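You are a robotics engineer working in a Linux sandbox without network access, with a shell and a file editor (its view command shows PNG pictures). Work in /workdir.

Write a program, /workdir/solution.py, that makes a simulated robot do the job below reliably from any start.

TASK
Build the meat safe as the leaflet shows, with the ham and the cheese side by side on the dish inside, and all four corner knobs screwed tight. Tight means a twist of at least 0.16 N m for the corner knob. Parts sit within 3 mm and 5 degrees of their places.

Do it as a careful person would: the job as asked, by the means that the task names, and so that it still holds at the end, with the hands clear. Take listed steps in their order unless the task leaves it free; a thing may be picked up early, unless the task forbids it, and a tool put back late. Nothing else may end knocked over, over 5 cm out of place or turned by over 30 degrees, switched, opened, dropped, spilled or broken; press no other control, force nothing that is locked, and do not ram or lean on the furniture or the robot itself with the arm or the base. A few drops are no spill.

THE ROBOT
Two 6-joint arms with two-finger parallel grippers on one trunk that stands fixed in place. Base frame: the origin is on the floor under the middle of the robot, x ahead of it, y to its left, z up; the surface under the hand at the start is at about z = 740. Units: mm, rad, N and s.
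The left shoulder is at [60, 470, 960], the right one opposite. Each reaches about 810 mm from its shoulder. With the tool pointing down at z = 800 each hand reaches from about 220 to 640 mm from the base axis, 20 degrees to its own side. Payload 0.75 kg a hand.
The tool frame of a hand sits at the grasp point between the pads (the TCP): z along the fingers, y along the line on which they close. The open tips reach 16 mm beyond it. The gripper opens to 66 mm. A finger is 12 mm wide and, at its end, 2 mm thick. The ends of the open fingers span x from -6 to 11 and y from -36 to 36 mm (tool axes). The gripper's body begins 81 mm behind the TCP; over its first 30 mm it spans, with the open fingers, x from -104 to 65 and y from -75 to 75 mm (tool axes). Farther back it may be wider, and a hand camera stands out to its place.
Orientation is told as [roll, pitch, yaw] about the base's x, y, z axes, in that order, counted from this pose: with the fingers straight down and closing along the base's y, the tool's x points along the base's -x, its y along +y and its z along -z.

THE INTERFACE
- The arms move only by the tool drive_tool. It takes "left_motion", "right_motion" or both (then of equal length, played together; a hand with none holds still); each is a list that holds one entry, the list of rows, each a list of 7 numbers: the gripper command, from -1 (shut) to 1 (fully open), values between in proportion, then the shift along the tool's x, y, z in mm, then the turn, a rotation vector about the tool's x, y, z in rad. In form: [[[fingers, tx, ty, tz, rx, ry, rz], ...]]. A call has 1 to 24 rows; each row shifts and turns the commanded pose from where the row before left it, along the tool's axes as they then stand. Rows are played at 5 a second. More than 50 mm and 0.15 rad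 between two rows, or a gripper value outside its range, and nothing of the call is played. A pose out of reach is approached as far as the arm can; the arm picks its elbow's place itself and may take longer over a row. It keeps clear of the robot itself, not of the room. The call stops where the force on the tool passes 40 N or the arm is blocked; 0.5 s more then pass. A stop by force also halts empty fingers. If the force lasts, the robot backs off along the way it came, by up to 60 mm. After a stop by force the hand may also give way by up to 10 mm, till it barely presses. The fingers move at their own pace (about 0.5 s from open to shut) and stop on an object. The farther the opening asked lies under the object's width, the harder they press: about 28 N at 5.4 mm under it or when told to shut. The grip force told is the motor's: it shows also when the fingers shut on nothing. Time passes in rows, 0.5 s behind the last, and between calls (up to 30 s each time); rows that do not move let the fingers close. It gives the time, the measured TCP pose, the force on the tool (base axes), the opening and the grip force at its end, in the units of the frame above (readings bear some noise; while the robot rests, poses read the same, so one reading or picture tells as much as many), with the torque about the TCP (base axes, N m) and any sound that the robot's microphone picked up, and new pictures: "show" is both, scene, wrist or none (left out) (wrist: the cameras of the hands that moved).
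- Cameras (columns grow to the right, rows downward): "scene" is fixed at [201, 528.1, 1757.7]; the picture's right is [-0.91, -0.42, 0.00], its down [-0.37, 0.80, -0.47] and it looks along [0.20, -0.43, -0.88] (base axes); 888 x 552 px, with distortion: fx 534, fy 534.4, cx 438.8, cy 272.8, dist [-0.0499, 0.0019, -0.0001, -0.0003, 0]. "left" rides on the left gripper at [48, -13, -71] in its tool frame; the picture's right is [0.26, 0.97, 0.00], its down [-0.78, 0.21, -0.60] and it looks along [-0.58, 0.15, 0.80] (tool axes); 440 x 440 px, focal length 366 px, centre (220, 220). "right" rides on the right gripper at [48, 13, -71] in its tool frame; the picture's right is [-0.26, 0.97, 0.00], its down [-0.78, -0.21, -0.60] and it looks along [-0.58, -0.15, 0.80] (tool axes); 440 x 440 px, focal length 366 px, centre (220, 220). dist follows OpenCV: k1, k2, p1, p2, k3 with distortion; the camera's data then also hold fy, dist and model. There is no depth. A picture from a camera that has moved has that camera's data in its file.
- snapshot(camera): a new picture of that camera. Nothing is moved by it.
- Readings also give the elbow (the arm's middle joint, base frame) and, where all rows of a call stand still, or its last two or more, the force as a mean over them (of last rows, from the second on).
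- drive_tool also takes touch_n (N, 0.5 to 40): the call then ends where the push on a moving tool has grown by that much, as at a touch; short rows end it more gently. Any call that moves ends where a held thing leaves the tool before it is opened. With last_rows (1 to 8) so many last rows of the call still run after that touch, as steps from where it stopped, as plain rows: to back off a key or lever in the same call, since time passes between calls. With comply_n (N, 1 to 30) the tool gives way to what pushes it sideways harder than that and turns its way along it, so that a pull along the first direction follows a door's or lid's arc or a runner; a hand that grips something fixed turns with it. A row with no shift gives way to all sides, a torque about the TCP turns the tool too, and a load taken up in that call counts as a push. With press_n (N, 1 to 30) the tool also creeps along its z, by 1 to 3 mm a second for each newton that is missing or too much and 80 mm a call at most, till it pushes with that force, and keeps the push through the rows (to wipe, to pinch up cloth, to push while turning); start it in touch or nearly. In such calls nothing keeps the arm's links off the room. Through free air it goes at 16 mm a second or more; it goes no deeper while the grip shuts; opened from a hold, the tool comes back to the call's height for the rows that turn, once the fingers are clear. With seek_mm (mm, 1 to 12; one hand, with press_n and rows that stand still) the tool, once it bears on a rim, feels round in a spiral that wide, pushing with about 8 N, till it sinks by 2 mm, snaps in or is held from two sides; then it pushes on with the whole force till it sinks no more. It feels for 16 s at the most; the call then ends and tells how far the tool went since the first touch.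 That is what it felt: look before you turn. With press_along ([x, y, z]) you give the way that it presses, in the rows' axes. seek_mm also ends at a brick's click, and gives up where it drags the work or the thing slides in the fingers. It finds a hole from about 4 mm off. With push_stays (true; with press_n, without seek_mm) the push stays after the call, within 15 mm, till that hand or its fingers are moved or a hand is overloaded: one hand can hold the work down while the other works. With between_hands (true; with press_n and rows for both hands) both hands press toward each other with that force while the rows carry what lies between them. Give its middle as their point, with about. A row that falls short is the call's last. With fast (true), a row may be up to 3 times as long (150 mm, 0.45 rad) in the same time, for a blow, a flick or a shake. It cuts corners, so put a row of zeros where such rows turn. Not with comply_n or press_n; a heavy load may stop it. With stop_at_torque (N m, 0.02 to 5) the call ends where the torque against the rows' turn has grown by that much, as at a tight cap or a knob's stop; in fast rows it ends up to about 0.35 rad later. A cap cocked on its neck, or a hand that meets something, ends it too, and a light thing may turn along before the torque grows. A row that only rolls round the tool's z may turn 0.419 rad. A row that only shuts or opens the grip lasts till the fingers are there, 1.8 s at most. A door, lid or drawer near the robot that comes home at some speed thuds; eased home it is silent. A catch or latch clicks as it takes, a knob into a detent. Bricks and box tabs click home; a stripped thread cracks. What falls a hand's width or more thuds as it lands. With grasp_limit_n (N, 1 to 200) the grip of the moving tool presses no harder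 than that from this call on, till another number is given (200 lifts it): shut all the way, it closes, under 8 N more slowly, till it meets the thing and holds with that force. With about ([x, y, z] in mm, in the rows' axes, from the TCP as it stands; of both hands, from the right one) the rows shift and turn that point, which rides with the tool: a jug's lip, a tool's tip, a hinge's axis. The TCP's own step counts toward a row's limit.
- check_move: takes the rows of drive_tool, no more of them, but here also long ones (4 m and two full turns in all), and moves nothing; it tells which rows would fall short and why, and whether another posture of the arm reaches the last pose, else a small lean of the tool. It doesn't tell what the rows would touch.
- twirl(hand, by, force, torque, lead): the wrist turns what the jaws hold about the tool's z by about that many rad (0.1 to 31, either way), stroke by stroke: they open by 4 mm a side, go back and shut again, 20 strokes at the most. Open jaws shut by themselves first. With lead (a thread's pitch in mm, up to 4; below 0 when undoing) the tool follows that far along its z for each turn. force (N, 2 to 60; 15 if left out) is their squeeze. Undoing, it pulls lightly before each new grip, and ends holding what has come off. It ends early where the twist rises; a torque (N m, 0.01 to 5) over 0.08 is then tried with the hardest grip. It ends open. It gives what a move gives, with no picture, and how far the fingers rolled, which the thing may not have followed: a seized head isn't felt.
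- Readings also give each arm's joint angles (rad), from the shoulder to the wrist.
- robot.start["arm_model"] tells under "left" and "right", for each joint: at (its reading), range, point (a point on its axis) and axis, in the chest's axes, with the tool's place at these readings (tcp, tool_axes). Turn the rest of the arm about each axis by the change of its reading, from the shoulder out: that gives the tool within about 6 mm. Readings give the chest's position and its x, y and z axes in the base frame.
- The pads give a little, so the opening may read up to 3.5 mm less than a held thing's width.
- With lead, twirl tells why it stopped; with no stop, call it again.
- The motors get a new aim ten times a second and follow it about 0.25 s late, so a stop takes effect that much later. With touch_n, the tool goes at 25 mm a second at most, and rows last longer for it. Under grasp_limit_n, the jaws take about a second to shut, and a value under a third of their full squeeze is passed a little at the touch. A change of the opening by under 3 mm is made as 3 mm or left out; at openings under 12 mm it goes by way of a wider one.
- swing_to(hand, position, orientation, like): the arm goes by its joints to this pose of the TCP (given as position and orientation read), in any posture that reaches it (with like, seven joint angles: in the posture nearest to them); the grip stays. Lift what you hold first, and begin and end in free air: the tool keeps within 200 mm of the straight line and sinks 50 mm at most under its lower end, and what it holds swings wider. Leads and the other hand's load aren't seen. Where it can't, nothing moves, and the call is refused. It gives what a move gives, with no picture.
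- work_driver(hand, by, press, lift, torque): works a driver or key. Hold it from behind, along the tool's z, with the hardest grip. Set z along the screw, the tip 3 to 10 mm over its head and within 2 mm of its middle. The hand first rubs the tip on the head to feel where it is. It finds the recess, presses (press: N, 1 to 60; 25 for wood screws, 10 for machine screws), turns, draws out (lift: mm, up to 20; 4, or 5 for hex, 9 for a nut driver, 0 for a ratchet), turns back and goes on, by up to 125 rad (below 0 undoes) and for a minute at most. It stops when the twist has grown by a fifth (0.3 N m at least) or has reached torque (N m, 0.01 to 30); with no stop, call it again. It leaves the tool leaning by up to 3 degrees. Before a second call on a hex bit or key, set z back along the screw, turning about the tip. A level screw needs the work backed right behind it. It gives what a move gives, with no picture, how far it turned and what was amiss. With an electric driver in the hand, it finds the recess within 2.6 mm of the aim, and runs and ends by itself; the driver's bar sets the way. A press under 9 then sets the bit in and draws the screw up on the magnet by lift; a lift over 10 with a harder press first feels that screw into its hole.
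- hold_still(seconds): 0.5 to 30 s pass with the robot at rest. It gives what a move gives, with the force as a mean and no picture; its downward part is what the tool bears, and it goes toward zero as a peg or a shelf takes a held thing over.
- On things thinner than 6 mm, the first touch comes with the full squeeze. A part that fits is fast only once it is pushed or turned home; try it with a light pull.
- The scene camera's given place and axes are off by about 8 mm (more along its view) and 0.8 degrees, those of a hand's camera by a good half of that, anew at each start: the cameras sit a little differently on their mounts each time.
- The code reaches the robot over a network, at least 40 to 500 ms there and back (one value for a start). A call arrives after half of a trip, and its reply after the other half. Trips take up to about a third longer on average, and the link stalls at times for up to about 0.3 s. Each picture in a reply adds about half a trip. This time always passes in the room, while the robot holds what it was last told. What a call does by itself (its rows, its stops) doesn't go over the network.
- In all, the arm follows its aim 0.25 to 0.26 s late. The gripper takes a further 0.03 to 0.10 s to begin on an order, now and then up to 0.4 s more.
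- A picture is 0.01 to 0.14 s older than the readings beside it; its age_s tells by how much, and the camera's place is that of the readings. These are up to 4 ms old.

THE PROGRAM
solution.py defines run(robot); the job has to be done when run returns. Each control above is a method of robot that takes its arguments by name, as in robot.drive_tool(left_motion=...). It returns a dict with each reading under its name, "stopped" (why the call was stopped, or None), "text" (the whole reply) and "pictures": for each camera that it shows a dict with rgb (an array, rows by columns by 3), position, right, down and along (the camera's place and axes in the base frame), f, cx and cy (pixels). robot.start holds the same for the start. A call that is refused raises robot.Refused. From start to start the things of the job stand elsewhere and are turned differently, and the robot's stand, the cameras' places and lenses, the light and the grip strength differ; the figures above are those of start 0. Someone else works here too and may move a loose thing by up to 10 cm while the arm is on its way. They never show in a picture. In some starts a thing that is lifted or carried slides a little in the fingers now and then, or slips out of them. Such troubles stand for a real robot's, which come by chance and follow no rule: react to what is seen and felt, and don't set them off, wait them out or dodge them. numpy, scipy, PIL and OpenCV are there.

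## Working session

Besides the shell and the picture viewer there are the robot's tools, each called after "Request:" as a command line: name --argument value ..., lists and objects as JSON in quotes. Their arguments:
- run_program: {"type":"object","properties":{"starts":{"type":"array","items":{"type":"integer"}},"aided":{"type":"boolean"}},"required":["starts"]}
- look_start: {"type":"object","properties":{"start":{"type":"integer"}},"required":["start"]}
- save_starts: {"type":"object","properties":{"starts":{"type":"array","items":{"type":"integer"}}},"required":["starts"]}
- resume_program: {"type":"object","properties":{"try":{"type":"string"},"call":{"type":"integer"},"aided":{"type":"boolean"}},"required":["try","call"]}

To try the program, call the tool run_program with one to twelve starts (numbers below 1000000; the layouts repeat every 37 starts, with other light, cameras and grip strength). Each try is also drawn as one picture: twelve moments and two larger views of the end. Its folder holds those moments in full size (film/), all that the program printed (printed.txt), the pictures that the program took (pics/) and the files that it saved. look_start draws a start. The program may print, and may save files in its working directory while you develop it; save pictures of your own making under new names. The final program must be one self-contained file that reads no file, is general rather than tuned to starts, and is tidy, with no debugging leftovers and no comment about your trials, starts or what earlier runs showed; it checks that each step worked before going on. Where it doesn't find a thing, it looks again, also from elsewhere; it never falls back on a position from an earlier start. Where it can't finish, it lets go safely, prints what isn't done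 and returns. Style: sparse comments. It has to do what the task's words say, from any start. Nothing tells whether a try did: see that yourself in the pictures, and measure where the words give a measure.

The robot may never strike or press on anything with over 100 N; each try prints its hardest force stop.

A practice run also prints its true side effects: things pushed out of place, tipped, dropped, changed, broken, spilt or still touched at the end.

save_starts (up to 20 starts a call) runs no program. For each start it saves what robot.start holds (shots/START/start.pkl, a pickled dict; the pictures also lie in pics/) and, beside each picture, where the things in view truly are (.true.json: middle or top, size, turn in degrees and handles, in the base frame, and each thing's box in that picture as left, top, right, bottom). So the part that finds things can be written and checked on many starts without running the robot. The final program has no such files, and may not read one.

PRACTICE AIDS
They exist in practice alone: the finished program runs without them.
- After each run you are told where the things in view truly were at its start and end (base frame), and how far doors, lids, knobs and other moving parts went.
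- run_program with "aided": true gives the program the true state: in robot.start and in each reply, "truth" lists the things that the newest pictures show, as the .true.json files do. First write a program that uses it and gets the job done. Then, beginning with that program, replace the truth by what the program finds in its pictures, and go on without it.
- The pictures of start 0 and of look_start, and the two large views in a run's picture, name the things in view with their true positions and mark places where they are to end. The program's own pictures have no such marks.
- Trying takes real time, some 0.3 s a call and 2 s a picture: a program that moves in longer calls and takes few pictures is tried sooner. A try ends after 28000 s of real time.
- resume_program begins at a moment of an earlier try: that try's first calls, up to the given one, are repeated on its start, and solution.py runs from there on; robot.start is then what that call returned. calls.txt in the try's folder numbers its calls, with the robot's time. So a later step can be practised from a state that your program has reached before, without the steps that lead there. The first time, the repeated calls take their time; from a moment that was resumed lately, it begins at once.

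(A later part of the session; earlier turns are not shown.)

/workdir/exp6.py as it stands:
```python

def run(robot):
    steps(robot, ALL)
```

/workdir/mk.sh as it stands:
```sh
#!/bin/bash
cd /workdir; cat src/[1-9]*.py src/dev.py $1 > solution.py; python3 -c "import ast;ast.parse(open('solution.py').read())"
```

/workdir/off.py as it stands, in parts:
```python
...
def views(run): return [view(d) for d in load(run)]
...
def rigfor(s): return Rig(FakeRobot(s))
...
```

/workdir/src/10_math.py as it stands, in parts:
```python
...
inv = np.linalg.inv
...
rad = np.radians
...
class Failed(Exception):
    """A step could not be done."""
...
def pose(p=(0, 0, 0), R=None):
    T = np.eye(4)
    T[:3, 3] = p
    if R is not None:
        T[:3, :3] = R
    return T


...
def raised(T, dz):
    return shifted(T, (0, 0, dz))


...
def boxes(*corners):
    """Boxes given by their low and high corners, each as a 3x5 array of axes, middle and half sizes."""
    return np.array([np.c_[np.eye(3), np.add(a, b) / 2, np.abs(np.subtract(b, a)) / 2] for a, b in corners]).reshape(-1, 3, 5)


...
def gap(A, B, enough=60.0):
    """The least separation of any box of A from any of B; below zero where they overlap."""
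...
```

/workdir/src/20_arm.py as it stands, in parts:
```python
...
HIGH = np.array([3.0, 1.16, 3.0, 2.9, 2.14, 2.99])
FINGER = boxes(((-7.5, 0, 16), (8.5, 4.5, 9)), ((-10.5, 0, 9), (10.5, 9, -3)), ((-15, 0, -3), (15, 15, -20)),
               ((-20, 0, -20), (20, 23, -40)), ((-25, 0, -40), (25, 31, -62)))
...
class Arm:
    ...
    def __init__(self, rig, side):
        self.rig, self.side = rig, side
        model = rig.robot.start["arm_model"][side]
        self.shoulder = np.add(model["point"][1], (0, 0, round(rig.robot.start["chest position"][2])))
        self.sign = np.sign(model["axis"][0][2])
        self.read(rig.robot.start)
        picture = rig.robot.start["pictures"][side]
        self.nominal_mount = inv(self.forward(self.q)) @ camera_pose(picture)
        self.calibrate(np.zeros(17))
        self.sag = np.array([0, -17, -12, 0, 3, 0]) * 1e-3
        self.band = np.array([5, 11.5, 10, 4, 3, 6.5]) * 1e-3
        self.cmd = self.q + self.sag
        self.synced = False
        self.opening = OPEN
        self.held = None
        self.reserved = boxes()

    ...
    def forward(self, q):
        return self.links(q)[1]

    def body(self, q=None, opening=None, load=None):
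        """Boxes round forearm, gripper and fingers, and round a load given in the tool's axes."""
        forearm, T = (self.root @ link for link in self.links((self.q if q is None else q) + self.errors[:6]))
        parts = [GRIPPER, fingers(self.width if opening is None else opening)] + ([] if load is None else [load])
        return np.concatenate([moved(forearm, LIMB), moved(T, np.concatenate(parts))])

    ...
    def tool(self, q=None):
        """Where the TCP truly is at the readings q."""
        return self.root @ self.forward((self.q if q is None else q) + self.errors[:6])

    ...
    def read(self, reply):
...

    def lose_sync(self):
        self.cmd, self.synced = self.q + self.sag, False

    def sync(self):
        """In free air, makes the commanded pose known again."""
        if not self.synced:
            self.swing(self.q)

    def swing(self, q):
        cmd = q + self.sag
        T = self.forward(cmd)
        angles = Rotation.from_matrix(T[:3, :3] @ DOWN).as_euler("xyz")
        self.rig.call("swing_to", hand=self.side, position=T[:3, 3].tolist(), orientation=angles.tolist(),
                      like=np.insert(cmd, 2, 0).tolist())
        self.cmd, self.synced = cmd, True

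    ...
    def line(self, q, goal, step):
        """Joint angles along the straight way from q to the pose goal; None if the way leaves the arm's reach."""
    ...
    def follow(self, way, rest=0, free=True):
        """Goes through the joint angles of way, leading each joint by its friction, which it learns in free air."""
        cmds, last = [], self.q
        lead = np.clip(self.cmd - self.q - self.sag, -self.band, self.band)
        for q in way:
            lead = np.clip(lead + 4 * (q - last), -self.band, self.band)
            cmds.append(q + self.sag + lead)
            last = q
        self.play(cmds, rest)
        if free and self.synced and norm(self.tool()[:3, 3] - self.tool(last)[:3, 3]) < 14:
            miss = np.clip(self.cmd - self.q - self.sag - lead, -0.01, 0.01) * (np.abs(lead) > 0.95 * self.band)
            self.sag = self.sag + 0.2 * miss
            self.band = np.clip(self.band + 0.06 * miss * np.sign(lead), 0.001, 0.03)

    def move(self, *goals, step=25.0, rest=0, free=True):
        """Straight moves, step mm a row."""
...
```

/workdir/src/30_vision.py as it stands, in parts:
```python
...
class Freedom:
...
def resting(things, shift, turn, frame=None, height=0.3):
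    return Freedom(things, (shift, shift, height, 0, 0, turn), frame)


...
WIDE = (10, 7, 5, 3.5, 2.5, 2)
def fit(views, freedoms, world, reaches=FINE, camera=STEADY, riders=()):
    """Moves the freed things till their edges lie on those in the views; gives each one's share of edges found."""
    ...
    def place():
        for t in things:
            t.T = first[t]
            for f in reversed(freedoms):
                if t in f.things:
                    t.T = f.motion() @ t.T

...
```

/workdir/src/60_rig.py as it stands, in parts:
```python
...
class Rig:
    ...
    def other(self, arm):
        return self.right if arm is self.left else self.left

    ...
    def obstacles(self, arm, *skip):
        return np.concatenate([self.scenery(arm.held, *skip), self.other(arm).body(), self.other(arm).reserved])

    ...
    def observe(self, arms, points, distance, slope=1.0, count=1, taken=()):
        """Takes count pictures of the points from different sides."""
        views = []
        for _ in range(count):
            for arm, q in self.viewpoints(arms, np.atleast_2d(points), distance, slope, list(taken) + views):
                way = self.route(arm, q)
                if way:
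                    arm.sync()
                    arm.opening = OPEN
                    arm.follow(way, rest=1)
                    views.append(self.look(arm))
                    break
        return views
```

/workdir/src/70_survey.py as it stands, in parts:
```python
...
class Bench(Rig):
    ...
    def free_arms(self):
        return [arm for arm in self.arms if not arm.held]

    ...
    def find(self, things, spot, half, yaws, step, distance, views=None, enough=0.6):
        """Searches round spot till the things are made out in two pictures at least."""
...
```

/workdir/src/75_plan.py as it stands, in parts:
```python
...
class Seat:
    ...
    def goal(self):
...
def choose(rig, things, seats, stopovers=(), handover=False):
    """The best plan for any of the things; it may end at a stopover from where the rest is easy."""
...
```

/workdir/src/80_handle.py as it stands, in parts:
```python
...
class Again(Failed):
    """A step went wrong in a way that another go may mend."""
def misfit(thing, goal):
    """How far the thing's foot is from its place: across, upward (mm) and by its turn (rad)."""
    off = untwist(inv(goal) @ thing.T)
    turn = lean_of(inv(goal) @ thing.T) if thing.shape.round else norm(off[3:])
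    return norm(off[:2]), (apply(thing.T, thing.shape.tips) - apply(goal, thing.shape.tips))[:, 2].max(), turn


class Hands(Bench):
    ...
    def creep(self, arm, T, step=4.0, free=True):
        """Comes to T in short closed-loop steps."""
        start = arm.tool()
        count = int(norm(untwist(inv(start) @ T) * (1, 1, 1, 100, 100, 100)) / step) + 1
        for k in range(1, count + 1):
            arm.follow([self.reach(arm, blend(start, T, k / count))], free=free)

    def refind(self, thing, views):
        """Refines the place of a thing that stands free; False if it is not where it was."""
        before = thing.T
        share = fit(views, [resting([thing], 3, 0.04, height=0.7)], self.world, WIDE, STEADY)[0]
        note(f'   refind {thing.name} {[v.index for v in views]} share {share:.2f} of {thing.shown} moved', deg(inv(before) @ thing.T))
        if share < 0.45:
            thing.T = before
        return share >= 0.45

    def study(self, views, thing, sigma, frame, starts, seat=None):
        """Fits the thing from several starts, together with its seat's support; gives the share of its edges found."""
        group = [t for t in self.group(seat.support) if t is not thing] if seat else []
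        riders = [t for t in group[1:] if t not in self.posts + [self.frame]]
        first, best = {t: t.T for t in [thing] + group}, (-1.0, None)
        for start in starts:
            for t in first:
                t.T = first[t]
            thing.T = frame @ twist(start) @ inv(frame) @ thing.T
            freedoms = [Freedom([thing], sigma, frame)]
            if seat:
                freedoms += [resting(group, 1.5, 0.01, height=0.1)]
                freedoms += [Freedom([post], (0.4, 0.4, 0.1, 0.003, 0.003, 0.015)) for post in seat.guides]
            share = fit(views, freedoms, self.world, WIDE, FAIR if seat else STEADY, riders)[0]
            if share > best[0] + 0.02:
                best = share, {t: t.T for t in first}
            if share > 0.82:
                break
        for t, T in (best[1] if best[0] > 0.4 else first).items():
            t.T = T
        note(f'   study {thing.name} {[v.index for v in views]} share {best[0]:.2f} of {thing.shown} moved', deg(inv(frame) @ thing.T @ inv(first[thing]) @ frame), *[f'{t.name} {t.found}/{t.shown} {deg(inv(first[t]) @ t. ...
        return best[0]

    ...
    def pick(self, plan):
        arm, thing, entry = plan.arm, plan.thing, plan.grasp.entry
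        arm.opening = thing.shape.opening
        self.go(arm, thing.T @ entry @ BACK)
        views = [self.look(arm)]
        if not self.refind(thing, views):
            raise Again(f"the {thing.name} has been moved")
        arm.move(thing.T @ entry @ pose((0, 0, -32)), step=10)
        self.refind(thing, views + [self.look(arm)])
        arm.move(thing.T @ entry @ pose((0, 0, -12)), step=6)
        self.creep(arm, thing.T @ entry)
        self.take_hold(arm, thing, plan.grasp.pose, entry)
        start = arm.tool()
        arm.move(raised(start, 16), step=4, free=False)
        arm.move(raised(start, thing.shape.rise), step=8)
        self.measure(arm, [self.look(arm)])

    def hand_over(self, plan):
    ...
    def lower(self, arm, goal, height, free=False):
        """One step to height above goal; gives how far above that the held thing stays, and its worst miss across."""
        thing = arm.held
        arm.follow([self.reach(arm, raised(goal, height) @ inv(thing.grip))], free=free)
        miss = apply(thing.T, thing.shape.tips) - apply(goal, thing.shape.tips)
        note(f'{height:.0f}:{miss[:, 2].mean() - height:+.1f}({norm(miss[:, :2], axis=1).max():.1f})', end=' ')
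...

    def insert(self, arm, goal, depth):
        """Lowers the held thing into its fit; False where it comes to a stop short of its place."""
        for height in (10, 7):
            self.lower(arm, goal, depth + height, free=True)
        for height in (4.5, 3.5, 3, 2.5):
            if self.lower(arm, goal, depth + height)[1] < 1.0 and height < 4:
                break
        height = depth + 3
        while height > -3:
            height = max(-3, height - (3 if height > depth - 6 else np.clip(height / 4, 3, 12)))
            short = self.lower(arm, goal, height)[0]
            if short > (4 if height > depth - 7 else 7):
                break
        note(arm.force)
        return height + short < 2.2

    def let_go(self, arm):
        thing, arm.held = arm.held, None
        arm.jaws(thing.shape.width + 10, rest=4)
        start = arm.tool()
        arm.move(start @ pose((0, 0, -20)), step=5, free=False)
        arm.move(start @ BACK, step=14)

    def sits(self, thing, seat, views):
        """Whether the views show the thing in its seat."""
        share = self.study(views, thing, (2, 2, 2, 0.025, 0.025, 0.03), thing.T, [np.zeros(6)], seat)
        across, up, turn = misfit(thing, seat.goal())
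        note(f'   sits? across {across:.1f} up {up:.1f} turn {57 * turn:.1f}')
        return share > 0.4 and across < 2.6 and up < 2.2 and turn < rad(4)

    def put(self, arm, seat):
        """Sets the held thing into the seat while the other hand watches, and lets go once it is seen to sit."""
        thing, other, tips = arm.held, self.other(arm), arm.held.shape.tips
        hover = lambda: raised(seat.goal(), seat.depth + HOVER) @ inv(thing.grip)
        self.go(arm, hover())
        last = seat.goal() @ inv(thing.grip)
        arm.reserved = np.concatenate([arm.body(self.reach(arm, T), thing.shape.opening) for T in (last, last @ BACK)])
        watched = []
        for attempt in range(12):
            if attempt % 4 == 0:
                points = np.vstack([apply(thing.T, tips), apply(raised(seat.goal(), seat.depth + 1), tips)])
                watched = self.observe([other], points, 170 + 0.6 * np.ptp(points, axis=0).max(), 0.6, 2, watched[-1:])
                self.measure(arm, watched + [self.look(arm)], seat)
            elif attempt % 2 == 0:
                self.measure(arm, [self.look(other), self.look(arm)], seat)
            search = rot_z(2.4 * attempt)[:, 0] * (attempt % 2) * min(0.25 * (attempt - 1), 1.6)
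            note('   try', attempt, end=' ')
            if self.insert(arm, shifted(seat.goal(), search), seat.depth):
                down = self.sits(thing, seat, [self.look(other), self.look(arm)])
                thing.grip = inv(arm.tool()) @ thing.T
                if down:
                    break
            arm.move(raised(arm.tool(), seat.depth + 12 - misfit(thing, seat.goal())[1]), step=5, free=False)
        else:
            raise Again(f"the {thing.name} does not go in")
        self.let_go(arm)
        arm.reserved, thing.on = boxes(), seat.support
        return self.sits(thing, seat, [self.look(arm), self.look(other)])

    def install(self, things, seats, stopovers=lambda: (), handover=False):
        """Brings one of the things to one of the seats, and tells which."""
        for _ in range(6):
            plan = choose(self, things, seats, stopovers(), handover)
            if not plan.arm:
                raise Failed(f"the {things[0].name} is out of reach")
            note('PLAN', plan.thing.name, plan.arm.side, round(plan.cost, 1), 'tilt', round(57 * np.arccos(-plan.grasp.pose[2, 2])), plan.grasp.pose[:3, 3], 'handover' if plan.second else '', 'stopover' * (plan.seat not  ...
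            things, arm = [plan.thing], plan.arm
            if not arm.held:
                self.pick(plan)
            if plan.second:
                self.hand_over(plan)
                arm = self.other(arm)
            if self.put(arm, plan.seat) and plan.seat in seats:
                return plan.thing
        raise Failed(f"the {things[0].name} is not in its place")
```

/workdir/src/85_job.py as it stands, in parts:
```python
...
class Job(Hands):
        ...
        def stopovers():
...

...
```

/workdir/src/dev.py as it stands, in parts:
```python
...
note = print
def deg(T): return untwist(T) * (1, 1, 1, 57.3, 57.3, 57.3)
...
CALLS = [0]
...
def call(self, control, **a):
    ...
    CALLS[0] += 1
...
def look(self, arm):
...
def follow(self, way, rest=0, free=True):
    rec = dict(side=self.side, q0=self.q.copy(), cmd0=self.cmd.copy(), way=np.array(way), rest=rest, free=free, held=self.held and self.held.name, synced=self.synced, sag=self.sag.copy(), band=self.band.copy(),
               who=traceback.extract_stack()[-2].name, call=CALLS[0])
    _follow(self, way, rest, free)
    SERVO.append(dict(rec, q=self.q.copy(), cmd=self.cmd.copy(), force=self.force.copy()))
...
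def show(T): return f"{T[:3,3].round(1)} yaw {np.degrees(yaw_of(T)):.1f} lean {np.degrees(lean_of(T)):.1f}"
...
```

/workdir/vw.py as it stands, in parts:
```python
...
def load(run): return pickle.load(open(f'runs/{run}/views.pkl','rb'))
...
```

```bash
cd /workdir && cat > s2.py <<'E'
from off import *
np.set_printoptions(precision=1,floatmode='fixed',formatter={'float':lambda x:f'{x:6.1f}'})
S=pickle.load(open(f'runs/018_start25/servo.pkl','rb'))
arm=rigfor(25).left
D=[s for s in S if s['side']=='left']
for s in D[14:57]:
    print(len(s['way']),'dcmd',(s['cmd']-s['cmd0'])*1e3,'dq',(s['q']-s['q0'])*1e3,'cmd-q',(s['cmd']-s['q'])*1e3, 'tcp', arm.forward(s['q'])[:3,3]-arm.forward(s['way'][-1])[:3,3])
E
python3 s2.py | cut -c1-200
```

```text
12 dcmd [ -17.8  153.4 -190.9  168.7 -471.2 1497.0] dq [ -11.9  132.3 -163.0  168.7 -479.5 1484.1] cmd-q [  -7.4   -4.3  -28.4    5.1    4.6    5.5] tcp [  -1.3   -0.8   -0.5]
1 dcmd [  -0.7    1.7   43.8    3.8  -22.9  -22.1] dq [  -0.2    5.5   22.7    6.6  -20.8  -11.0] cmd-q [  -8.0   -8.1   -7.3    2.3    2.5   -5.6] tcp [  -1.9   -0.8   -2.5]
1 dcmd [  -0.7   -7.7    7.8   -4.8   -8.4   -3.3] dq [   0.1    0.4    3.4   -4.4   -0.9   -2.9] cmd-q [  -8.8  -16.2   -2.9    1.9   -5.0   -5.9] tcp [  -1.6   -0.0   -1.2]
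1 dcmd [  -0.7   -5.5    8.9    7.1  -10.4   -3.4] dq [  -1.3    0.9    5.0    4.4   -7.3   -0.2] cmd-q [  -8.2  -22.7    1.0    4.6   -8.1   -9.2] tcp [  -1.1   -0.3    0.1]
1 dcmd [  -0.4  -10.1    1.3    0.1   -2.0   -0.8] dq [  -1.5   -0.5    2.3    1.4    5.7   -3.6] cmd-q [  -7.1  -32.3    0.1    3.3  -15.7   -6.4] tcp [  -1.6    1.2   -0.7]
1 dcmd [   0.0   -0.4    0.7   -4.8   -2.6    1.8] dq [  -1.1   -0.1   -0.2   -5.0   -1.8   -0.3] cmd-q [  -6.0  -32.5    1.0    3.4  -16.5   -4.4] tcp [  -0.1    1.8   -0.8]
1 dcmd [   5.6   -0.4    0.8    4.6   -2.6    3.1] dq [   0.3    0.1    0.2    0.8  -10.2   -0.1] cmd-q [  -0.7  -33.0    1.6    7.3   -8.9   -1.2] tcp [   1.1    0.4   -0.1]
1 dcmd [   4.3    0.6    9.1    2.3   -9.1   -8.1] dq [  -0.2   -0.3    9.9    7.0   -9.7   -6.5] cmd-q [   3.8  -32.1    0.7    2.6   -8.3   -2.9] tcp [   0.4   -0.1    0.4]
1 dcmd [   1.9    4.4    8.4   -3.5   -8.7    2.2] dq [  -0.2    0.5   18.2    1.3  -15.2   -2.4] cmd-q [   5.9  -28.2   -9.0   -2.2   -1.8    1.7] tcp [   0.1    0.8   -2.5]
1 dcmd [   0.3    7.9   -4.7   -1.0   -7.0   -2.8] dq [  -0.1   -0.6    1.2    0.0   -0.5   -0.1] cmd-q [   6.2  -19.7  -14.9   -3.2   -8.3   -1.0] tcp [   0.1    0.9    0.4]
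1 dcmd [   0.3   16.1   18.0    5.6   -9.0   -8.5] dq [   0.8    2.5   10.6   -2.4  -17.1   -4.4] cmd-q [   5.8   -6.1   -7.5    4.8   -0.2   -5.1] tcp [   1.0    0.5   -1.0]
1 dcmd [   0.1  -18.4  -53.9  -10.2   44.4   26.1] dq [   0.6   -0.5  -27.8   -3.6   36.8   15.4] cmd-q [   5.4  -24.0  -33.5   -1.8    7.4    5.6] tcp [  -0.4    0.9   -5.1]
1 dcmd [  -0.1   -9.9    5.9    8.7  -16.2  -16.0] dq [   0.3   -1.8   -5.3    4.4  -12.2  -10.5] cmd-q [   5.0  -32.1  -22.3    2.4    3.3    0.2] tcp [   1.2   -2.0    2.1]
1 dcmd [  -1.6    4.0   30.4   -2.2   -3.9    9.7] dq [   0.1   -1.2   17.9   -0.8   -1.8    0.4] cmd-q [   3.2  -26.9   -9.9    1.0    1.2    9.5] tcp [  -0.7    0.6   -0.8]
27 dcmd [-158.3  -57.5 -110.1 -340.6  550.4 3086.9] dq [-149.1  -50.6 -114.7 -338.9  556.4 3090.8] cmd-q [  -6.0  -33.9   -5.2   -0.7   -4.8    5.7] tcp [  -0.9    1.7   -0.8]
1 dcmd [   2.1   -3.3   31.8    7.0  -37.9  -11.3] dq [   0.5   -4.0   31.3   -0.2  -41.5    1.3] cmd-q [  -4.4  -33.3   -4.7    6.5   -1.1   -6.9] tcp [   0.8   -0.2   -0.2]
1 dcmd [  -0.4   -1.0   11.6    0.6   -9.8   -0.8] dq [  -0.4   -2.4   15.5   -0.1  -12.6   -0.2] cmd-q [  -4.3  -31.9   -8.7    7.2    1.6   -7.5] tcp [   0.7    0.3   -0.5]
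1 dcmd [   1.8    1.1   10.2    0.6   -9.2   -0.9] dq [  -0.2    0.2    7.7    2.5   -5.3   -6.1] cmd-q [  -2.3  -30.9   -6.2    5.4   -2.3   -2.3] tcp [   0.2    0.3    0.0]
1 dcmd [   3.0    0.1    0.0   -0.0   -0.1   12.3] dq [   0.0   -0.6    0.4    1.7    1.6    7.0] cmd-q [   0.7  -30.3   -6.6    3.6   -4.0    3.0] tcp [  -0.4    0.3    0.2]
1 dcmd [   3.0    3.1   -1.6   -7.2   -0.5  -12.2] dq [   0.4    0.5    6.6   -4.0  -12.1    0.2] cmd-q [   3.3  -27.7  -14.8    0.4    7.6   -9.4] tcp [   0.9   -0.1   -2.0]
1 dcmd [   0.9    0.6  -18.7    7.1    7.3   -1.2] dq [   0.2   -1.4  -16.8    0.7   15.9   -8.9] cmd-q [   3.9  -25.7  -16.7    6.8   -1.1   -1.6] tcp [   0.7   -0.3    3.7]
1 dcmd [  -0.2    5.4   32.3    0.4  -15.8   12.2] dq [  -0.1    0.5   17.3    4.8  -14.3   10.0] cmd-q [   3.8  -20.8   -1.7    2.4   -2.6    0.6] tcp [  -0.2   -0.6    1.3]
1 dcmd [   0.3    1.7   11.3   -7.2  -10.7  -11.9] dq [   0.3    0.5   16.1   -1.5  -13.8   -6.9] cmd-q [   3.8  -19.7   -6.5   -3.3    0.6   -4.4] tcp [  -0.4   -0.3   -0.8]
1 dcmd [  -1.0   -1.5    9.6   -0.5   -9.6    6.7] dq [  -0.1   -0.5    2.9   -1.5   -3.2   -1.0] cmd-q [   2.9  -20.7    0.2   -2.2   -5.8    3.4] tcp [  -0.1   -0.1    1.6]
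1 dcmd [  -0.7    1.2   11.2   -0.1  -11.3    3.9] dq [  -0.2    0.5   11.5   -0.7  -13.7   -0.1] cmd-q [   2.4  -20.0   -0.0   -1.5   -3.4    7.4] tcp [   0.4   -0.2    0.9]
1 dcmd [   0.3    2.5  -60.6    2.6   44.9    0.6] dq [   0.3   -0.7  -44.0   -2.1   42.4    2.6] cmd-q [   2.4  -16.8  -16.6    3.1   -0.9    5.4] tcp [   0.6   -0.0    2.5]
1 dcmd [  -1.0    3.9   31.7    4.1  -15.5   -0.5] dq [   0.1    0.2   20.6    5.3  -19.4   -0.4] cmd-q [   1.3  -13.2   -5.5    1.9    3.0    5.4] tcp [  -0.1   -0.8   -0.8]
1 dcmd [  -1.3    1.5    9.5   -6.9   -8.7    0.4] dq [  -0.1    4.3    4.5    0.3    0.4    0.5] cmd-q [   0.1  -16.0   -0.5   -5.2   -6.0    5.3] tcp [  -0.8   -0.2   -1.4]
31 dcmd [ 243.3 -223.4  488.3  541.0 -826.6 -3205.9] dq [ 240.4 -206.8  493.4  529.4 -828.3 -3192.6] cmd-q [   3.0  -32.6   -5.5    6.4   -4.3   -7.9] tcp [  -1.7    0.5   -1.8]
1 dcmd [ -12.1   33.0   14.3   13.5  -20.2  -18.2] dq [  -0.4    3.7   19.0   12.4  -24.8  -18.9] cmd-q [  -8.7   -3.2  -10.2    7.6    0.3   -7.2] tcp [  -1.2    0.9   -0.5]
1 dcmd [  -0.5    4.1   -8.6    5.8   -6.4   -7.1] dq [  -0.4    7.1    1.7    0.8   -2.1   -6.6] cmd-q [  -8.8   -6.2  -20.5   12.6   -4.0   -7.6] tcp [  -1.0    1.0   -2.0]
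1 dcmd [  -0.4    3.1   10.1    7.0   -7.7   -7.1] dq [  -0.0    1.5    0.4   13.8  -14.9  -12.2] cmd-q [  -9.2   -4.6  -10.8    5.8    3.2   -2.6] tcp [   0.2   -1.4    2.1]
1 dcmd [  -0.4    0.4    7.5   -6.2    5.1   11.8] dq [  -0.4    1.1    4.3   -4.2    4.3    3.5] cmd-q [  -9.3   -5.4   -7.5    3.8    3.9    5.7] tcp [  -0.5    0.3   -0.9]
1 dcmd [  -0.3    0.1  -13.3    5.9    0.4    0.1] dq [  -0.2    1.0    0.6    0.2    3.5   10.8] cmd-q [  -9.4   -6.2  -21.4    9.4    0.8   -5.0] tcp [  -1.1    0.8   -1.9]
1 dcmd [  -0.3   -2.7   -5.1    0.7   -4.0  -12.2] dq [  -1.1    0.5   -2.3    3.7   -1.2   -9.1] cmd-q [  -8.6   -9.5  -24.1    6.4   -2.0   -8.1] tcp [  -0.3    0.2   -1.0]
1 dcmd [   0.2    5.8   22.5    4.9   -7.4   -7.2] dq [  -0.0    0.7   10.6    5.3  -14.9   -6.7] cmd-q [  -8.4   -4.3  -12.3    6.0    5.5   -8.5] tcp [   0.2    0.6   -1.0]
1 dcmd [   0.3    3.7   -5.6    4.9   -3.7   -7.3] dq [  -0.1    3.6    1.4    0.6   -0.2   -4.3] cmd-q [  -8.0   -4.3  -19.3   10.3    2.0  -11.6] tcp [   0.0    0.8   -0.6]
1 dcmd [   0.7    3.7   12.7    6.2   -8.8   -8.1] dq [  -0.5    3.6    4.1   11.5  -11.0  -16.7] cmd-q [  -6.8   -4.2  -10.7    5.1    4.2   -2.9] tcp [   0.5   -0.1    0.4]
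1 dcmd [   3.2    3.7    6.7    4.8   -6.0   -5.6] dq [   0.0    5.8    1.2    8.5   -0.5   -7.6] cmd-q [  -3.6   -6.4   -5.2    1.4   -1.3   -1.0] tcp [  -0.3   -0.5    0.1]
1 dcmd [   3.0  -39.9  -37.2  -30.2   30.4   38.5] dq [   0.5  -11.3  -26.7  -34.2   35.5   37.5] cmd-q [  -1.2  -34.9  -15.6    5.4   -6.5   -0.0] tcp [   0.3   -0.2    0.0]
1 dcmd [   0.5    2.3   23.7   13.7  -11.4  -16.3] dq [   0.0   -0.5    9.0   15.2   -9.9  -13.8] cmd-q [  -0.7  -32.1   -0.9    3.9   -8.0   -2.6] tcp [  -0.6   -0.5    1.6]
1 dcmd [   0.5   17.7    6.4    4.5   -9.0   -6.0] dq [  -0.5    0.5    7.7    5.4  -11.5  -13.6] cmd-q [   0.2  -15.0   -2.2    3.0   -5.5    5.0] tcp [  -0.1   -0.3    2.6]
15 dcmd [-232.8  -27.6 -246.1 -575.2  804.0 -1456.2] dq [-228.6  -36.7 -227.4 -566.4  796.4 -1446.5] cmd-q [  -4.1   -5.8  -20.9   -5.8    2.1   -4.7] tcp [   1.2    0.5   -0.0]
```

```bash
cd /workdir && python3 - <<'E'
def sub(path, a, b, n=1):
    s=open(path).read()
    assert s.count(a)>=1, (path,a)
    open(path,'w').write(s.replace(a,b) if n==0 else s.replace(a,b,n))
p='src/20_arm.py'
sub(p,'''        self.sag = np.array([0, -17, -12, 0, 3, 0]) * 1e-3
        self.band = np.array([5, 11.5, 10, 4, 3, 6.5]) * 1e-3
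        self.cmd = self.q + self.sag
''','''        self.bias = np.array([0, -8, 0, 0, 1, 0]) * 1e-3
        self.band = np.array([5, 11, 8.5, 3, 3, 5]) * 1e-3
        self.cmd = self.q + self.sag(self.q)
''')
sub(p,'''    def lose_sync(self):
        self.cmd, self.synced = self.q + self.sag, False
''','''    def sag(self, q):
        """How far the command has to lie beyond q to bear the arm's weight."""
        rise = [self.forward(q + 1e-4 * e)[2, 3] for e in np.eye(6)] - self.forward(q)[2, 3]
        return self.bias + rise / 1e-4 * SOFTNESS

    def lose_sync(self):
        self.cmd, self.synced = self.q + self.sag(self.q), False
''')
sub(p,'cmd = q + self.sag\n','cmd = q + self.sag(q)\n')
sub(p,'''        lead = np.clip(self.cmd - self.q - self.sag, -self.band, self.band)''','''        lead = np.clip(self.cmd - self.q - self.sag(self.q), -self.band, self.band)''')
sub(p,'cmds.append(q + self.sag + lead)','cmds.append(q + self.sag(q) + lead)')
sub(p,'''            miss = np.clip(self.cmd - self.q - self.sag - lead, -0.01, 0.01) * (np.abs(lead) > 0.95 * self.band)
            self.sag = self.sag + 0.2 * miss
''','''            miss = np.clip(last - self.q, -0.01, 0.01) * (np.abs(lead) > 0.95 * self.band)
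            self.bias = self.bias + 0.2 * miss
''')
sub(p,'FINGER = boxes','SOFTNESS = np.array([0, 18, 33, 42, 40, 0]) * 1e-6\nFINGER = boxes')
sub('src/dev.py','sag=self.sag.copy()','bias=self.bias.copy()')
p='src/80_handle.py'
s=open(p).read()
a=s.index('    def insert('); b=s.index('    def let_go')
s=s[:a]+'''    def insert(self, arm, goal, depth):
        """Lines the held thing up and lowers it into its fit; False where it comes to a stop short of its place."""
        self.lower(arm, goal, depth + 9, free=True)
        for step in range(9):
            if self.lower(arm, goal, depth + max(4, 6 - step), free=True)[1] < 0.75 + 0.1 * step and step:
                break
        for height in (depth - 3.5, depth - 4.5) if depth > 5 else ():
            if height + self.lower(arm, goal, height)[0] < depth - 2:
                break
        else:
            if depth > 5:
                note(arm.force)
                return False
            height = 4
        while height > -2:
            height = max(-2, height - np.clip(height / 4, 4, 12))
            short = self.lower(arm, goal, height)[0]
            if short > 7:
                break
        note(arm.force)
        return height + short < 2.8

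'''+s[b:]
a=s.index('    def sits('); b=s.index('    def put(')
s=s[:a]+'''    def sits(self, thing, seat, views):
        """Whether the views show the thing in its seat. A fit leaves it little play, so that is tried first."""
        believed, tight = thing.T, 0.0
        if seat.depth:
            thing.T = seat.goal()
            tight = self.study(views, thing, (0.7, 0.7, 0.3, 0.003, 0.003, 0.015), thing.T, [np.zeros(6)], seat)
            believed, thing.T = thing.T, believed
        share = self.study(views, thing, (2, 2, 2, 0.025, 0.025, 0.03), thing.T, [np.zeros(6)], seat)
        if tight > max(share - 0.06, 0.4):
            thing.T, share = believed, tight
        across, up, turn = misfit(thing, seat.goal())
        note(f'   sits? across {across:.1f} up {up:.1f} turn {57 * turn:.1f}')
        return share > 0.4 and across < 2.6 and up < 2.4 and turn < rad(4)

'''+s[b:]
a=s.index('    def refind('); b=s.index('    def study(')
s=s[:a]+'''    def refind(self, thing, views):
        """Refines the place of a thing that stands free, if the newest view still shows it there."""
        before = thing.T
        share = fit(views[-1:], [resting([thing], 3, 0.04, height=0.7)], self.world, WIDE)[0]
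        gone, thing.T = share < 0.42 and thing.shown >= 12, before
        note(f'   refind {thing.name} {[v.index for v in views]} share {share:.2f} of {thing.shown}', end=' ')
        if gone:
            raise Again(f"the {thing.name} is not where it was")
        fit(views, [resting([thing], 3, 0.04, height=0.7)], self.world, WIDE)
        note('moved', deg(inv(before) @ thing.T))

'''+s[b:]
a=s.index('        views = [self.look(arm)]\n        if not self.refind'); b=s.index('        self.creep(arm, thing.T @ entry)')
s=s[:a]+'''        views = []
        for back in (34, 13):
            views.append(self.look(arm))
            self.refind(thing, views)
            arm.move(thing.T @ entry @ pose((0, 0, -back)), step=8)
        self.refind(thing, views + [self.look(arm)])
'''+s[b:]
a=s.index('    def install(')
s=s[:a]+'''    def withdraw(self, arm):
        """Brings a hand back into free air after a trouble, with its load if it still has it."""
        arm.reserved = boxes()
        self.call("hold_still", seconds=0.5)
        if arm.held and abs(arm.width - arm.held.shape.width + 1) > min(4, arm.held.shape.width / 2):
            arm.held = None
        arm.sync()
        for way in (raised(arm.tool(), 25), arm.tool() @ pose((0, 0, -40)))[::1 if arm.held else -1]:
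            if gap(arm.body(), self.obstacles(arm)) < 12 and arm.line(arm.q, way, 8):
                arm.move(way, step=8, free=False)
                break

    def locate(self, thing):
        """Searches for a thing that is not where it was."""
        turns = [0] if thing.shape.round else rad(np.arange(-60, 61, 6))
        self.find([thing], thing.T[:2, 3], 130, turns, 4 if thing in self.knobs else 6, 340)
        note('   located', thing.name, show(thing.T))

    def install(self, things, seats, stopovers=lambda: (), handover=False):
        """Brings one of the things to one of the seats, and tells which."""
        for _ in range(8):
            plan = choose(self, things, seats, stopovers(), handover)
            if not plan.arm:
                raise Failed(f"the {things[0].name} is out of reach")
            note('PLAN', plan.thing.name, plan.arm.side, round(plan.cost, 1), 'tilt', round(57 * np.arccos(-plan.grasp.pose[2, 2])), plan.grasp.pose[:3, 3], 'handover' if plan.second else '', 'stopover' * (plan.seat not in seats), 'call', CALLS[0])
            things, arm = [plan.thing], plan.arm
            try:
                if not arm.held:
                    self.pick(plan)
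                if plan.second:
                    self.hand_over(plan)
                    arm = self.other(arm)
                if self.put(arm, plan.seat) and plan.seat in seats:
                    return plan.thing
            except (Again, Stopped) as trouble:
                note('TROUBLE', trouble)
                for arm in self.arms:
                    self.withdraw(arm)
                if len(self.free_arms()) == 2:
                    self.locate(plan.thing)
        raise Failed(f"the {things[0].name} is not in its place")
'''
open(p,'w').write(s)
E
./mk.sh exp6.py
```

```text
(no output)
```

Request:
run_program --starts '[30,25,3]' --aided true

```text
start 30: the program ran to its end; ended at 691 s after 351 calls; force stops 0; side effects: none; picture: runs/019_start30/film.png
truly, at the start (base frame, mm): safe base middle [360.0, -40.0, 754.0], turned -87.0 degrees; larder dish middle [551.0, -44.0, 749.0], turned 104.0 degrees; piece of ham middle [486.0, -219.0, 759.0], turned -113.0 degrees; small cheese middle [516.0, -319.0, 758.0], turned -67.0 degrees; corner post middle [278.0, 120.0, 829.0], turned -89.0 degrees; corner post middle [338.0, 121.0, 829.0], turned -179.0 degrees; corner post middle [398.0, 122.0, 829.0], turned -89.0 degrees; corner post middle [458.0, 123.0, 829.0], turned 1.0 degrees; long mesh panel middle [368.0, 343.0, 810.0], turned 28.0 degrees; short mesh panel middle [390.0, 301.0, 810.0], turned 28.0 degrees; long mesh panel middle [413.0, 259.0, 810.0], turned 28.0 degrees; short mesh panel middle [435.0, 216.0, 810.0], turned 28.0 degrees; top frame middle [320.0, -311.0, 746.0], turned -91.0 degrees; mesh lid middle [615.0, -464.0, 759.0], turned -21.0 degrees; corner knob middle [285.0, -520.0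, 750.0], turned 117.0 degrees; corner knob middle [380.0, -563.0, 750.0], turned 26.0 degrees
truly, at the end (base frame, mm): safe base middle [360.0, -40.0, 754.0], turned -87.0 degrees; larder dish middle [361.0, -39.0, 774.0], turned 93.0 degrees; piece of ham middle [358.0, -5.0, 788.0], turned 93.0 degrees; small cheese middle [362.0, -76.0, 787.0], turned -176.0 degrees; corner post middle [277.0, 121.0, 829.0], turned -89.0 degrees; corner post middle [437.0, -132.0, 834.0], turned 93.0 degrees; corner post middle [426.0, 61.0, 834.0], turned -177.0 degrees; corner post middle [294.0, -141.0, 834.0], turned 3.0 degrees; long mesh panel middle [368.0, 343.0, 810.0], turned 28.0 degrees; short mesh panel middle [390.0, 301.0, 810.0], turned 28.0 degrees; long mesh panel middle [413.0, 259.0, 810.0], turned 28.0 degrees; short mesh panel middle [435.0, 216.0, 810.0], turned 28.0 degrees; top frame middle [320.0, -311.0, 746.0], turned -91.0 degrees; mesh lid middle [615.0, -464.0, 759.0], turned -21.0 degrees; corner knob middle [285.0, -520.0, 750.0], turned 117.0 degrees; corner knob middle [380.0, -563.0, 750.0], turned 26.0 degrees
.41 -0.   -0.   -0.08]
   refind post [94, 95, 96] share 0.80 of 123 moved [-0.02  0.26  0.21 -0.   -0.    0.27]
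   shut 25.2 miss [-0.96  0.63 -0.56  0.03 -0.13  0.16]
   study post [97] share 0.71 of 89 moved [-0.34  0.33 -0.47  0.74 -0.02 -0.04]
   study post [98, 99, 100] share 0.73 of 325 moved [ 0.97 -0.76 -0.42 -0.23 -0.17  0.11] base 146/155 [ 0.17  1.06 -0.16]
   try 0 23:-2.5(2.3) 20:-0.5(0.3) 19:+0.6(1.0) 18:-1.7(0.6) 10:+0.9(0.7) 6:+1.8(1.5) 2:+2.1(1.1) -2:+2.5(2.0) -2:+3.0(1.8) [-0.6  2.7  1.1]
   study post [101, 102] share 0.71 of 190 moved [ 0.14  0.12  0.34 -0.02 -0.07  0.48] base 56/65 [0.02 0.44 0.14]
   study post [101, 102] share 0.69 of 188 moved [ 0.18  0.99 -0.32  0.26 -0.24  0.07] base 56/65 [-0.19 -0.11  0.  ]
   sits? across 0.5 up 0.3 turn 0.3
   study post [103, 104] share 0.73 of 235 moved [ 0.24 -0.2   0.46  0.01  0.02  0.3 ] base 62/71 [-0.06 -0.28 -0.03]
   study post [103, 104] share 0.73 of 235 moved [ 0.07 -0.81  0.34 -0.04  0.12 -0.03] base 62/71 [-0.05 -0.15 -0.02]
   sits? across 0.2 up 0.5 turn 0.3
CHECKPOINT set_post_1 call 331 clock None cpu 75
PLAN post left 0.1 tilt 11 [  0.   0. 106.]   call 331
   refind post [105] share 0.14 of 99 TROUBLE the post is not where it was
FAILED the post is not to be seen
Traceback (most recent call last):
  File "solution.py", line 1505, in install
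    self.pick(plan)
    ~~~~~~~~~^^^^^^
  File "solution.py", line 1370, in pick
    self.refind(thing, views)
    ~~~~~~~~~~~^^^^^^^^^^^^^^
  File "solution.py", line 1315, in refind
    raise Again(f"the {thing.name} is not where it was")
<run_path>.Again: the post is not where it was

During handling of the above exception, another exception occurred:

Traceback (most recent call last):
  File "solution.py", line 1614, in steps
    getattr(job, step[0])(*step[1:])
    ~~~~~~~~~~~~~~~~~~~~~^^^^^^^^^^^
  File "solution.py", line 1547, in set_post
    self.corners[corner] = self.install(loose, [seat], stopovers)
                           ~~~~~~~~~~~~^^^^^^^^^^^^^^^^^^^^^^^^^^
  File "solution.py", line 1516, in install
    self.locate(plan.thing)
    ~~~~~~~~~~~^^^^^^^^^^^^
  File "solution.py", line 1492, in locate
    self.find([thing], thing.T[:2, 3], 130, turns, 4 if thing in self.knobs else 6, 340)
    ~~~~~~~~~^^^^^^^^^^^^^^^^^^^^^^^^^^^^^^^^^^^^^^^^^^^^^^^^^^^^^^^^^^^^^^^^^^^^^^^^^^^
  File "solution.py", line 1116, in find
    raise Failed(f"the {things[0].name} is not to be seen")
<run_path>.Failed: the post is not to be seen

start 25: the program ran to its end; ended at 1172 s after 716 calls; force stops 0; side effects: none; picture: runs/019_start25/film.png
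truly, at the start (base frame, mm): safe base middle [378.0, -47.0, 754.0], turned -88.0 degrees; larder dish middle [552.0, 8.0, 749.0], turned -91.0 degrees; piece of ham middle [574.0, -129.0, 759.0], turned -38.0 degrees; small cheese middle [650.0, -275.0, 758.0], turned -21.0 degrees; corner post middle [331.0, 140.0, 829.0], turned -95.0 degrees; corner post middle [391.0, 135.0, 829.0], turned 175.0 degrees; corner post middle [451.0, 130.0, 829.0], turned -95.0 degrees; corner post middle [510.0, 125.0, 829.0], turned -5.0 degrees; long mesh panel middle [369.0, 355.0, 810.0], turned 22.0 degrees; short mesh panel middle [387.0, 311.0, 810.0], turned 22.0 degrees; long mesh panel middle [405.0, 266.0, 810.0], turned 22.0 degrees; short mesh panel middle [424.0, 222.0, 810.0], turned 22.0 degrees; top frame middle [377.0, -331.0, 746.0], turned -89.0 degrees; mesh lid middle [638.0, -431.0, 759.0], turned 67.0 degrees; corner knob middle [366.0, -523.0, 750.0], turned -100.0 degrees; corner knob middle [442.0, -604.0, 750.0], turned -115.0 degrees
truly, at the end (base frame, mm): safe base middle [378.0, -47.0, 754.0], turned -88.0 degrees; larder dish middle [379.0, -46.0, 774.0], turned -88.0 degrees; piece of ham middle [379.0, -9.0, 788.0], turned -88.0 degrees; small cheese middle [381.0, -81.0, 787.0], turned -81.0 degrees; corner post middle [303.0, 48.0, 834.0], turned -88.0 degrees; corner post middle [455.0, -141.0, 834.0], turned 92.0 degrees; corner post middle [447.0, 53.0, 834.0], turned -177.0 degrees; corner post middle [310.0, -147.0, 834.0], turned 2.0 degrees; long mesh panel middle [306.0, -51.0, 831.0], turned 93.0 degrees; short mesh panel middle [374.0, 50.0, 831.0], turned 1.0 degrees; long mesh panel middle [451.0, -45.0, 831.0], turned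 -88.0 degrees; short mesh panel middle [383.0, -144.0, 831.0], turned -178.0 degrees; top frame middle [379.0, -46.0, 900.0], turned 92.0 degrees; mesh lid middle [638.0, -431.0, 759.0], turned 67.0 degrees; corner knob middle [366.0, -523.0, 750.0], turned -100.0 degrees; corner knob middle [442.0, -604.0, 750.0], turned -115.0 degrees
 post 65/77 [-0.06 -0.43 -0.05]
   sits? across 0.7 up -0.1 turn 0.3
   study panel [178, 179] share 0.89 of 132 moved [-0.34  0.32 -0.14  0.12 -0.02  0.04] base 45/96 [ 0.28 -0.1   0.01] post 138/163 [0.21 0.32 0.13] post 125/150 [-0.37  0.18 -0.05]
   study panel [178, 179] share 0.83 of 103 moved [-0.5   0.25 -0.64 -0.04  0.38 -0.29] base 46/96 [-0.07  0.31  0.06] post 140/164 [-0.18 -0.06  0.02] post 125/150 [ 0.1  -0.41  0.02]
   sits? across 0.6 up -0.1 turn 0.1
CHECKPOINT set_panel_1 call 674 clock None cpu 131
PLAN top frame right 0.5 tilt 0 [  0.  -71.3   7. ]   call 674
   refind top frame [180] share 1.00 of 76 moved [ 0.06 -0.18 -0.73  0.   -0.   -0.06]
   refind top frame [180, 181] share 1.00 of 77 moved [-0.24  0.09 -0.24 -0.   -0.    0.02]
   refind top frame [180, 181, 182] share 1.00 of 76 moved [-0.16  0.05 -0.13 -0.   -0.    0.  ]
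   shut 36.5 miss [-1.58 -0.14  1.2   0.16 -0.44 -0.02]
   study top frame [183] share 0.98 of 53 moved [-0.92 -0.4  -0.01 -0.15 -0.    0.12]
   study top frame [184, 185, 186] share 0.86 of 442 moved [ 0.72 -0.07 -0.48 -0.15 -0.1   0.06] base 47/60 [ 0.55 -0.38 -0.18] post 126/150 [-0.01  0.94 -0.35] post 168/201 [-0.57 -0.08 -0.51] post 117/142 [0.5  0.02 0.12] post 29/39 [-0.68  0.73 -0.39]
   try 0 33:-0.7(0.2) 30:-0.8(0.5) 29:-0.0(0.7) 20:-0.6(0.6) 15:-0.4(0.6) 11:-0.2(0.7) 7:+0.2(0.5) 3:-0.6(0.4) -1:+1.4(1.2) -2:+2.4(1.4) [ 0.4  0.5 10.2]
   study top frame [187, 188] share 0.92 of 224 moved [-0.54  0.71  0.07 -0.08  0.13 -0.02] base 25/31 [ 0.04 -0.43 -0.07] post 50/56 [0.25 0.14 0.18] post 14/23 [-0.32  0.06  0.03] post 8/11 [-0.03 -0.21 -0.07] post 6/17 [-0.13  0.51 -0.07]
   study top frame [187, 188] share 0.92 of 224 moved [-0.23 -0.11 -0.21 -0.1  -0.23  0.08] base 24/31 [ 0.04 -0.26 -0.03] post 50/56 [0.21 0.06 0.14] post 14/23 [-0.18  0.02  0.05] post 7/11 [ 0.01 -0.18 -0.03] post 6/17 [-0.12  0.27 -0.03]
   sits? across 0.5 up 0.4 turn 0.2
   study top frame [189, 190] share 0.94 of 269 moved [-0.26  0.26  0.16 -0.09  0.13  0.2 ] base 39/47 [-0.73  0.32  0.09] post 49/66 [-0.36 -0.8   0.46] post 23/37 [0.5  0.55 0.16] post 8/13 [-0.61  0.27  0.24] post 8/18 [ 0.82 -0.58  0.08]
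   study top frame [189, 190] share 0.94 of 270 moved [ 0.22 -0.02  0.4  -0.03 -0.    0.14] base 39/47 [ 0.14 -0.02  0.01] post 49/66 [0.04 0.11 0.16] post 26/39 [ 0.02 -0.18  0.01] post 7/11 [0.16 0.01 0.09] post 6/16 [-0.23 -0.02  0.02]
   sits? across 1.0 up 0.5 turn 0.2
CHECKPOINT set_frame call 716 clock None cpu 137

start 3: the program ran to its end; ended at 1301 s after 822 calls; force stops 0; side effects: none; picture: runs/019_start3/film.png
truly, at the start (base frame, mm): safe base middle [387.0, -38.0, 754.0], turned -83.0 degrees; larder dish middle [588.0, 7.0, 749.0], turned 178.0 degrees; piece of ham middle [637.0, -157.0, 759.0], turned -33.0 degrees; small cheese middle [565.0, -270.0, 758.0], turned -116.0 degrees; corner post middle [321.0, 134.0, 829.0], turned -91.0 degrees; corner post middle [381.0, 133.0, 829.0], turned 179.0 degrees; corner post middle [441.0, 131.0, 829.0], turned -91.0 degrees; corner post middle [501.0, 130.0, 829.0], turned -1.0 degrees; long mesh panel middle [454.0, 355.0, 810.0], turned -8.0 degrees; short mesh panel middle [447.0, 307.0, 810.0], turned -8.0 degrees; long mesh panel middle [440.0, 260.0, 810.0], turned -8.0 degrees; short mesh panel middle [434.0, 212.0, 810.0], turned -8.0 degrees; top frame middle [385.0, -313.0, 746.0], turned -94.0 degrees; mesh lid middle [683.0, -458.0, 759.0], turned 93.0 degrees; corner knob middle [402.0, -479.0, 750.0], turned 9.0 degrees; corner knob middle [368.0, -555.0, 750.0], turned 100.0 degrees
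truly, at the end (base frame, mm): safe base middle [388.0, -41.0, 754.0], turned -84.0 degrees; larder dish middle [389.0, -42.0, 774.0], turned -84.0 degrees; piece of ham middle [383.0, -4.0, 788.0], turned -84.0 degrees; small cheese middle [392.0, -75.0, 787.0], turned 102.0 degrees; corner post middle [327.0, -146.0, 834.0], turned 7.0 degrees; corner post middle [470.0, -130.0, 834.0], turned 96.0 degrees; corner post middle [449.0, 63.0, 834.0], turned -173.0 degrees; corner post middle [305.0, 47.0, 834.0], turned -84.0 degrees; long mesh panel middle [317.0, -50.0, 831.0], turned -84.0 degrees; short mesh panel middle [378.0, 54.0, 831.0], turned -174.0 degrees; long mesh panel middle [460.0, -34.0, 831.0], turned -84.0 degrees; short mesh panel middle [399.0, -137.0, 831.0], turned -174.0 degrees; top frame middle [388.0, -42.0, 900.0], turned 97.0 degrees; mesh lid middle [683.0, -458.0, 759.0], turned 93.0 degrees; corner knob middle [402.0, -479.0, 750.0], turned 9.0 degrees; corner knob middle [368.0, -555.0, 750.0], turned 100.0 degrees
   sits? across 0.4 up -0.2 turn 0.2
   study panel [199, 200] share 0.85 of 132 moved [ 0.24 -0.81 -0.01 -0.03  0.01 -0.2 ] base 50/83 [ 0.2  -0.01 -0.14] post 118/143 [-0.45  0.07 -0.01] post 123/152 [-0.39 -0.01 -0.26]
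   study panel [199, 200] share 0.83 of 131 moved [ 0.9  -0.72  0.19  0.15 -0.22 -0.33] base 50/82 [0.06 0.18 0.  ] post 120/144 [-0.17 -0.07  0.06] post 123/153 [ 0.01 -0.24  0.01]
   sits? across 0.4 up -0.0 turn 0.0
CHECKPOINT set_panel_1 call 778 clock None cpu 149
PLAN top frame right 0.5 tilt 0 [  0.  -71.3   7. ]   call 778
   refind top frame [201] share 1.00 of 76 moved [ 0.45  0.15 -0.86  0.   -0.   -0.04]
   refind top frame [201, 202] share 1.00 of 78 moved [-0.3   0.08 -0.33  0.   -0.    0.02]
   refind top frame [201, 202, 203] share 1.00 of 78 moved [-0.17  0.02 -0.15  0.    0.    0.01]
   shut 36.6 miss [-0.64  1.19 -0.37 -0.28  0.14 -0.21]
   study top frame [204] share 0.93 of 46 moved [-0.61 -0.2   0.29  0.28  0.27  0.22]
   study top frame [205, 206, 207] share 0.98 of 427 moved [ 1.19 -0.03 -0.6  -0.1  -0.06 -0.  ] base 7/28 [0.08 0.11 0.19] post 73/100 [ 0.18 -0.13  0.07] post 167/211 [ 0.4  -0.61 -0.3 ] post 142/173 [ 0.14 -0.11  0.97] post 57/62 [ 0.09 -0.5   0.25]
   try 0 33:-0.9(1.8) 30:-1.6(1.4) 29:-1.9(1.5) 28:-2.8(1.0) 28:-2.8(0.9) 20:+0.8(0.5) 15:+0.2(0.6) 11:-3.1(0.4) 7:-4.1(1.4) 3:-1.4(0.6) -1:+1.3(0.3) -2:+2.7(0.4) [-1.2 -2.4  7.4]
   study top frame [208, 209] share 0.96 of 240 moved [ 0.01 -0.05  0.2   0.09  0.1   0.13] base 2/7 [ 0.32 -0.09 -0.  ] post 38/61 [0.16 0.25 0.59] post 45/58 [ 0.3  -0.05 -0.37] post 8/12 [-0.09 -0.3   0.06] post 55/61 [-0.43  0.16 -0.06]
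   study top frame [208, 209] share 0.95 of 239 moved [-0.49 -0.   -0.06  0.    0.01  0.08] base 6/7 [-0.17  0.01  0.05] post 42/56 [ 0.12 -0.3   0.58] post 43/56 [-0.13 -0.05 -0.02] post 8/12 [0.09 0.14 0.11] post 53/60 [ 0.11 -0.03  0.02]
   sits? across 0.3 up 0.5 turn 0.2
   study top frame [210, 211] share 0.97 of 279 moved [ 0.18 -0.13  0.2   0.06  0.09  0.17] base 21/24 [-0.4   0.31  0.01] post 43/58 [-0.27 -0.44  0.62] post 43/58 [-0.41  0.31 -0.12] post 11/19 [ 0.43  0.32 -0.01] post 55/59 [ 0.16 -0.3  -0.06]
   study top frame [210, 211] share 0.97 of 279 moved [ 0.07 -0.12  0.26 -0.03 -0.04  0.  ] base 21/24 [-0.19 -0.03  0.07] post 42/56 [ 0.19 -0.34  0.75] post 44/57 [-0.09 -0.08  0.18] post 11/19 [0.12 0.12 0.08] post 56/61 [ 0.16 -0.11  0.01]
   sits? across 0.3 up 0.4 turn 0.2
CHECKPOINT set_frame call 822 clock None cpu 155
```

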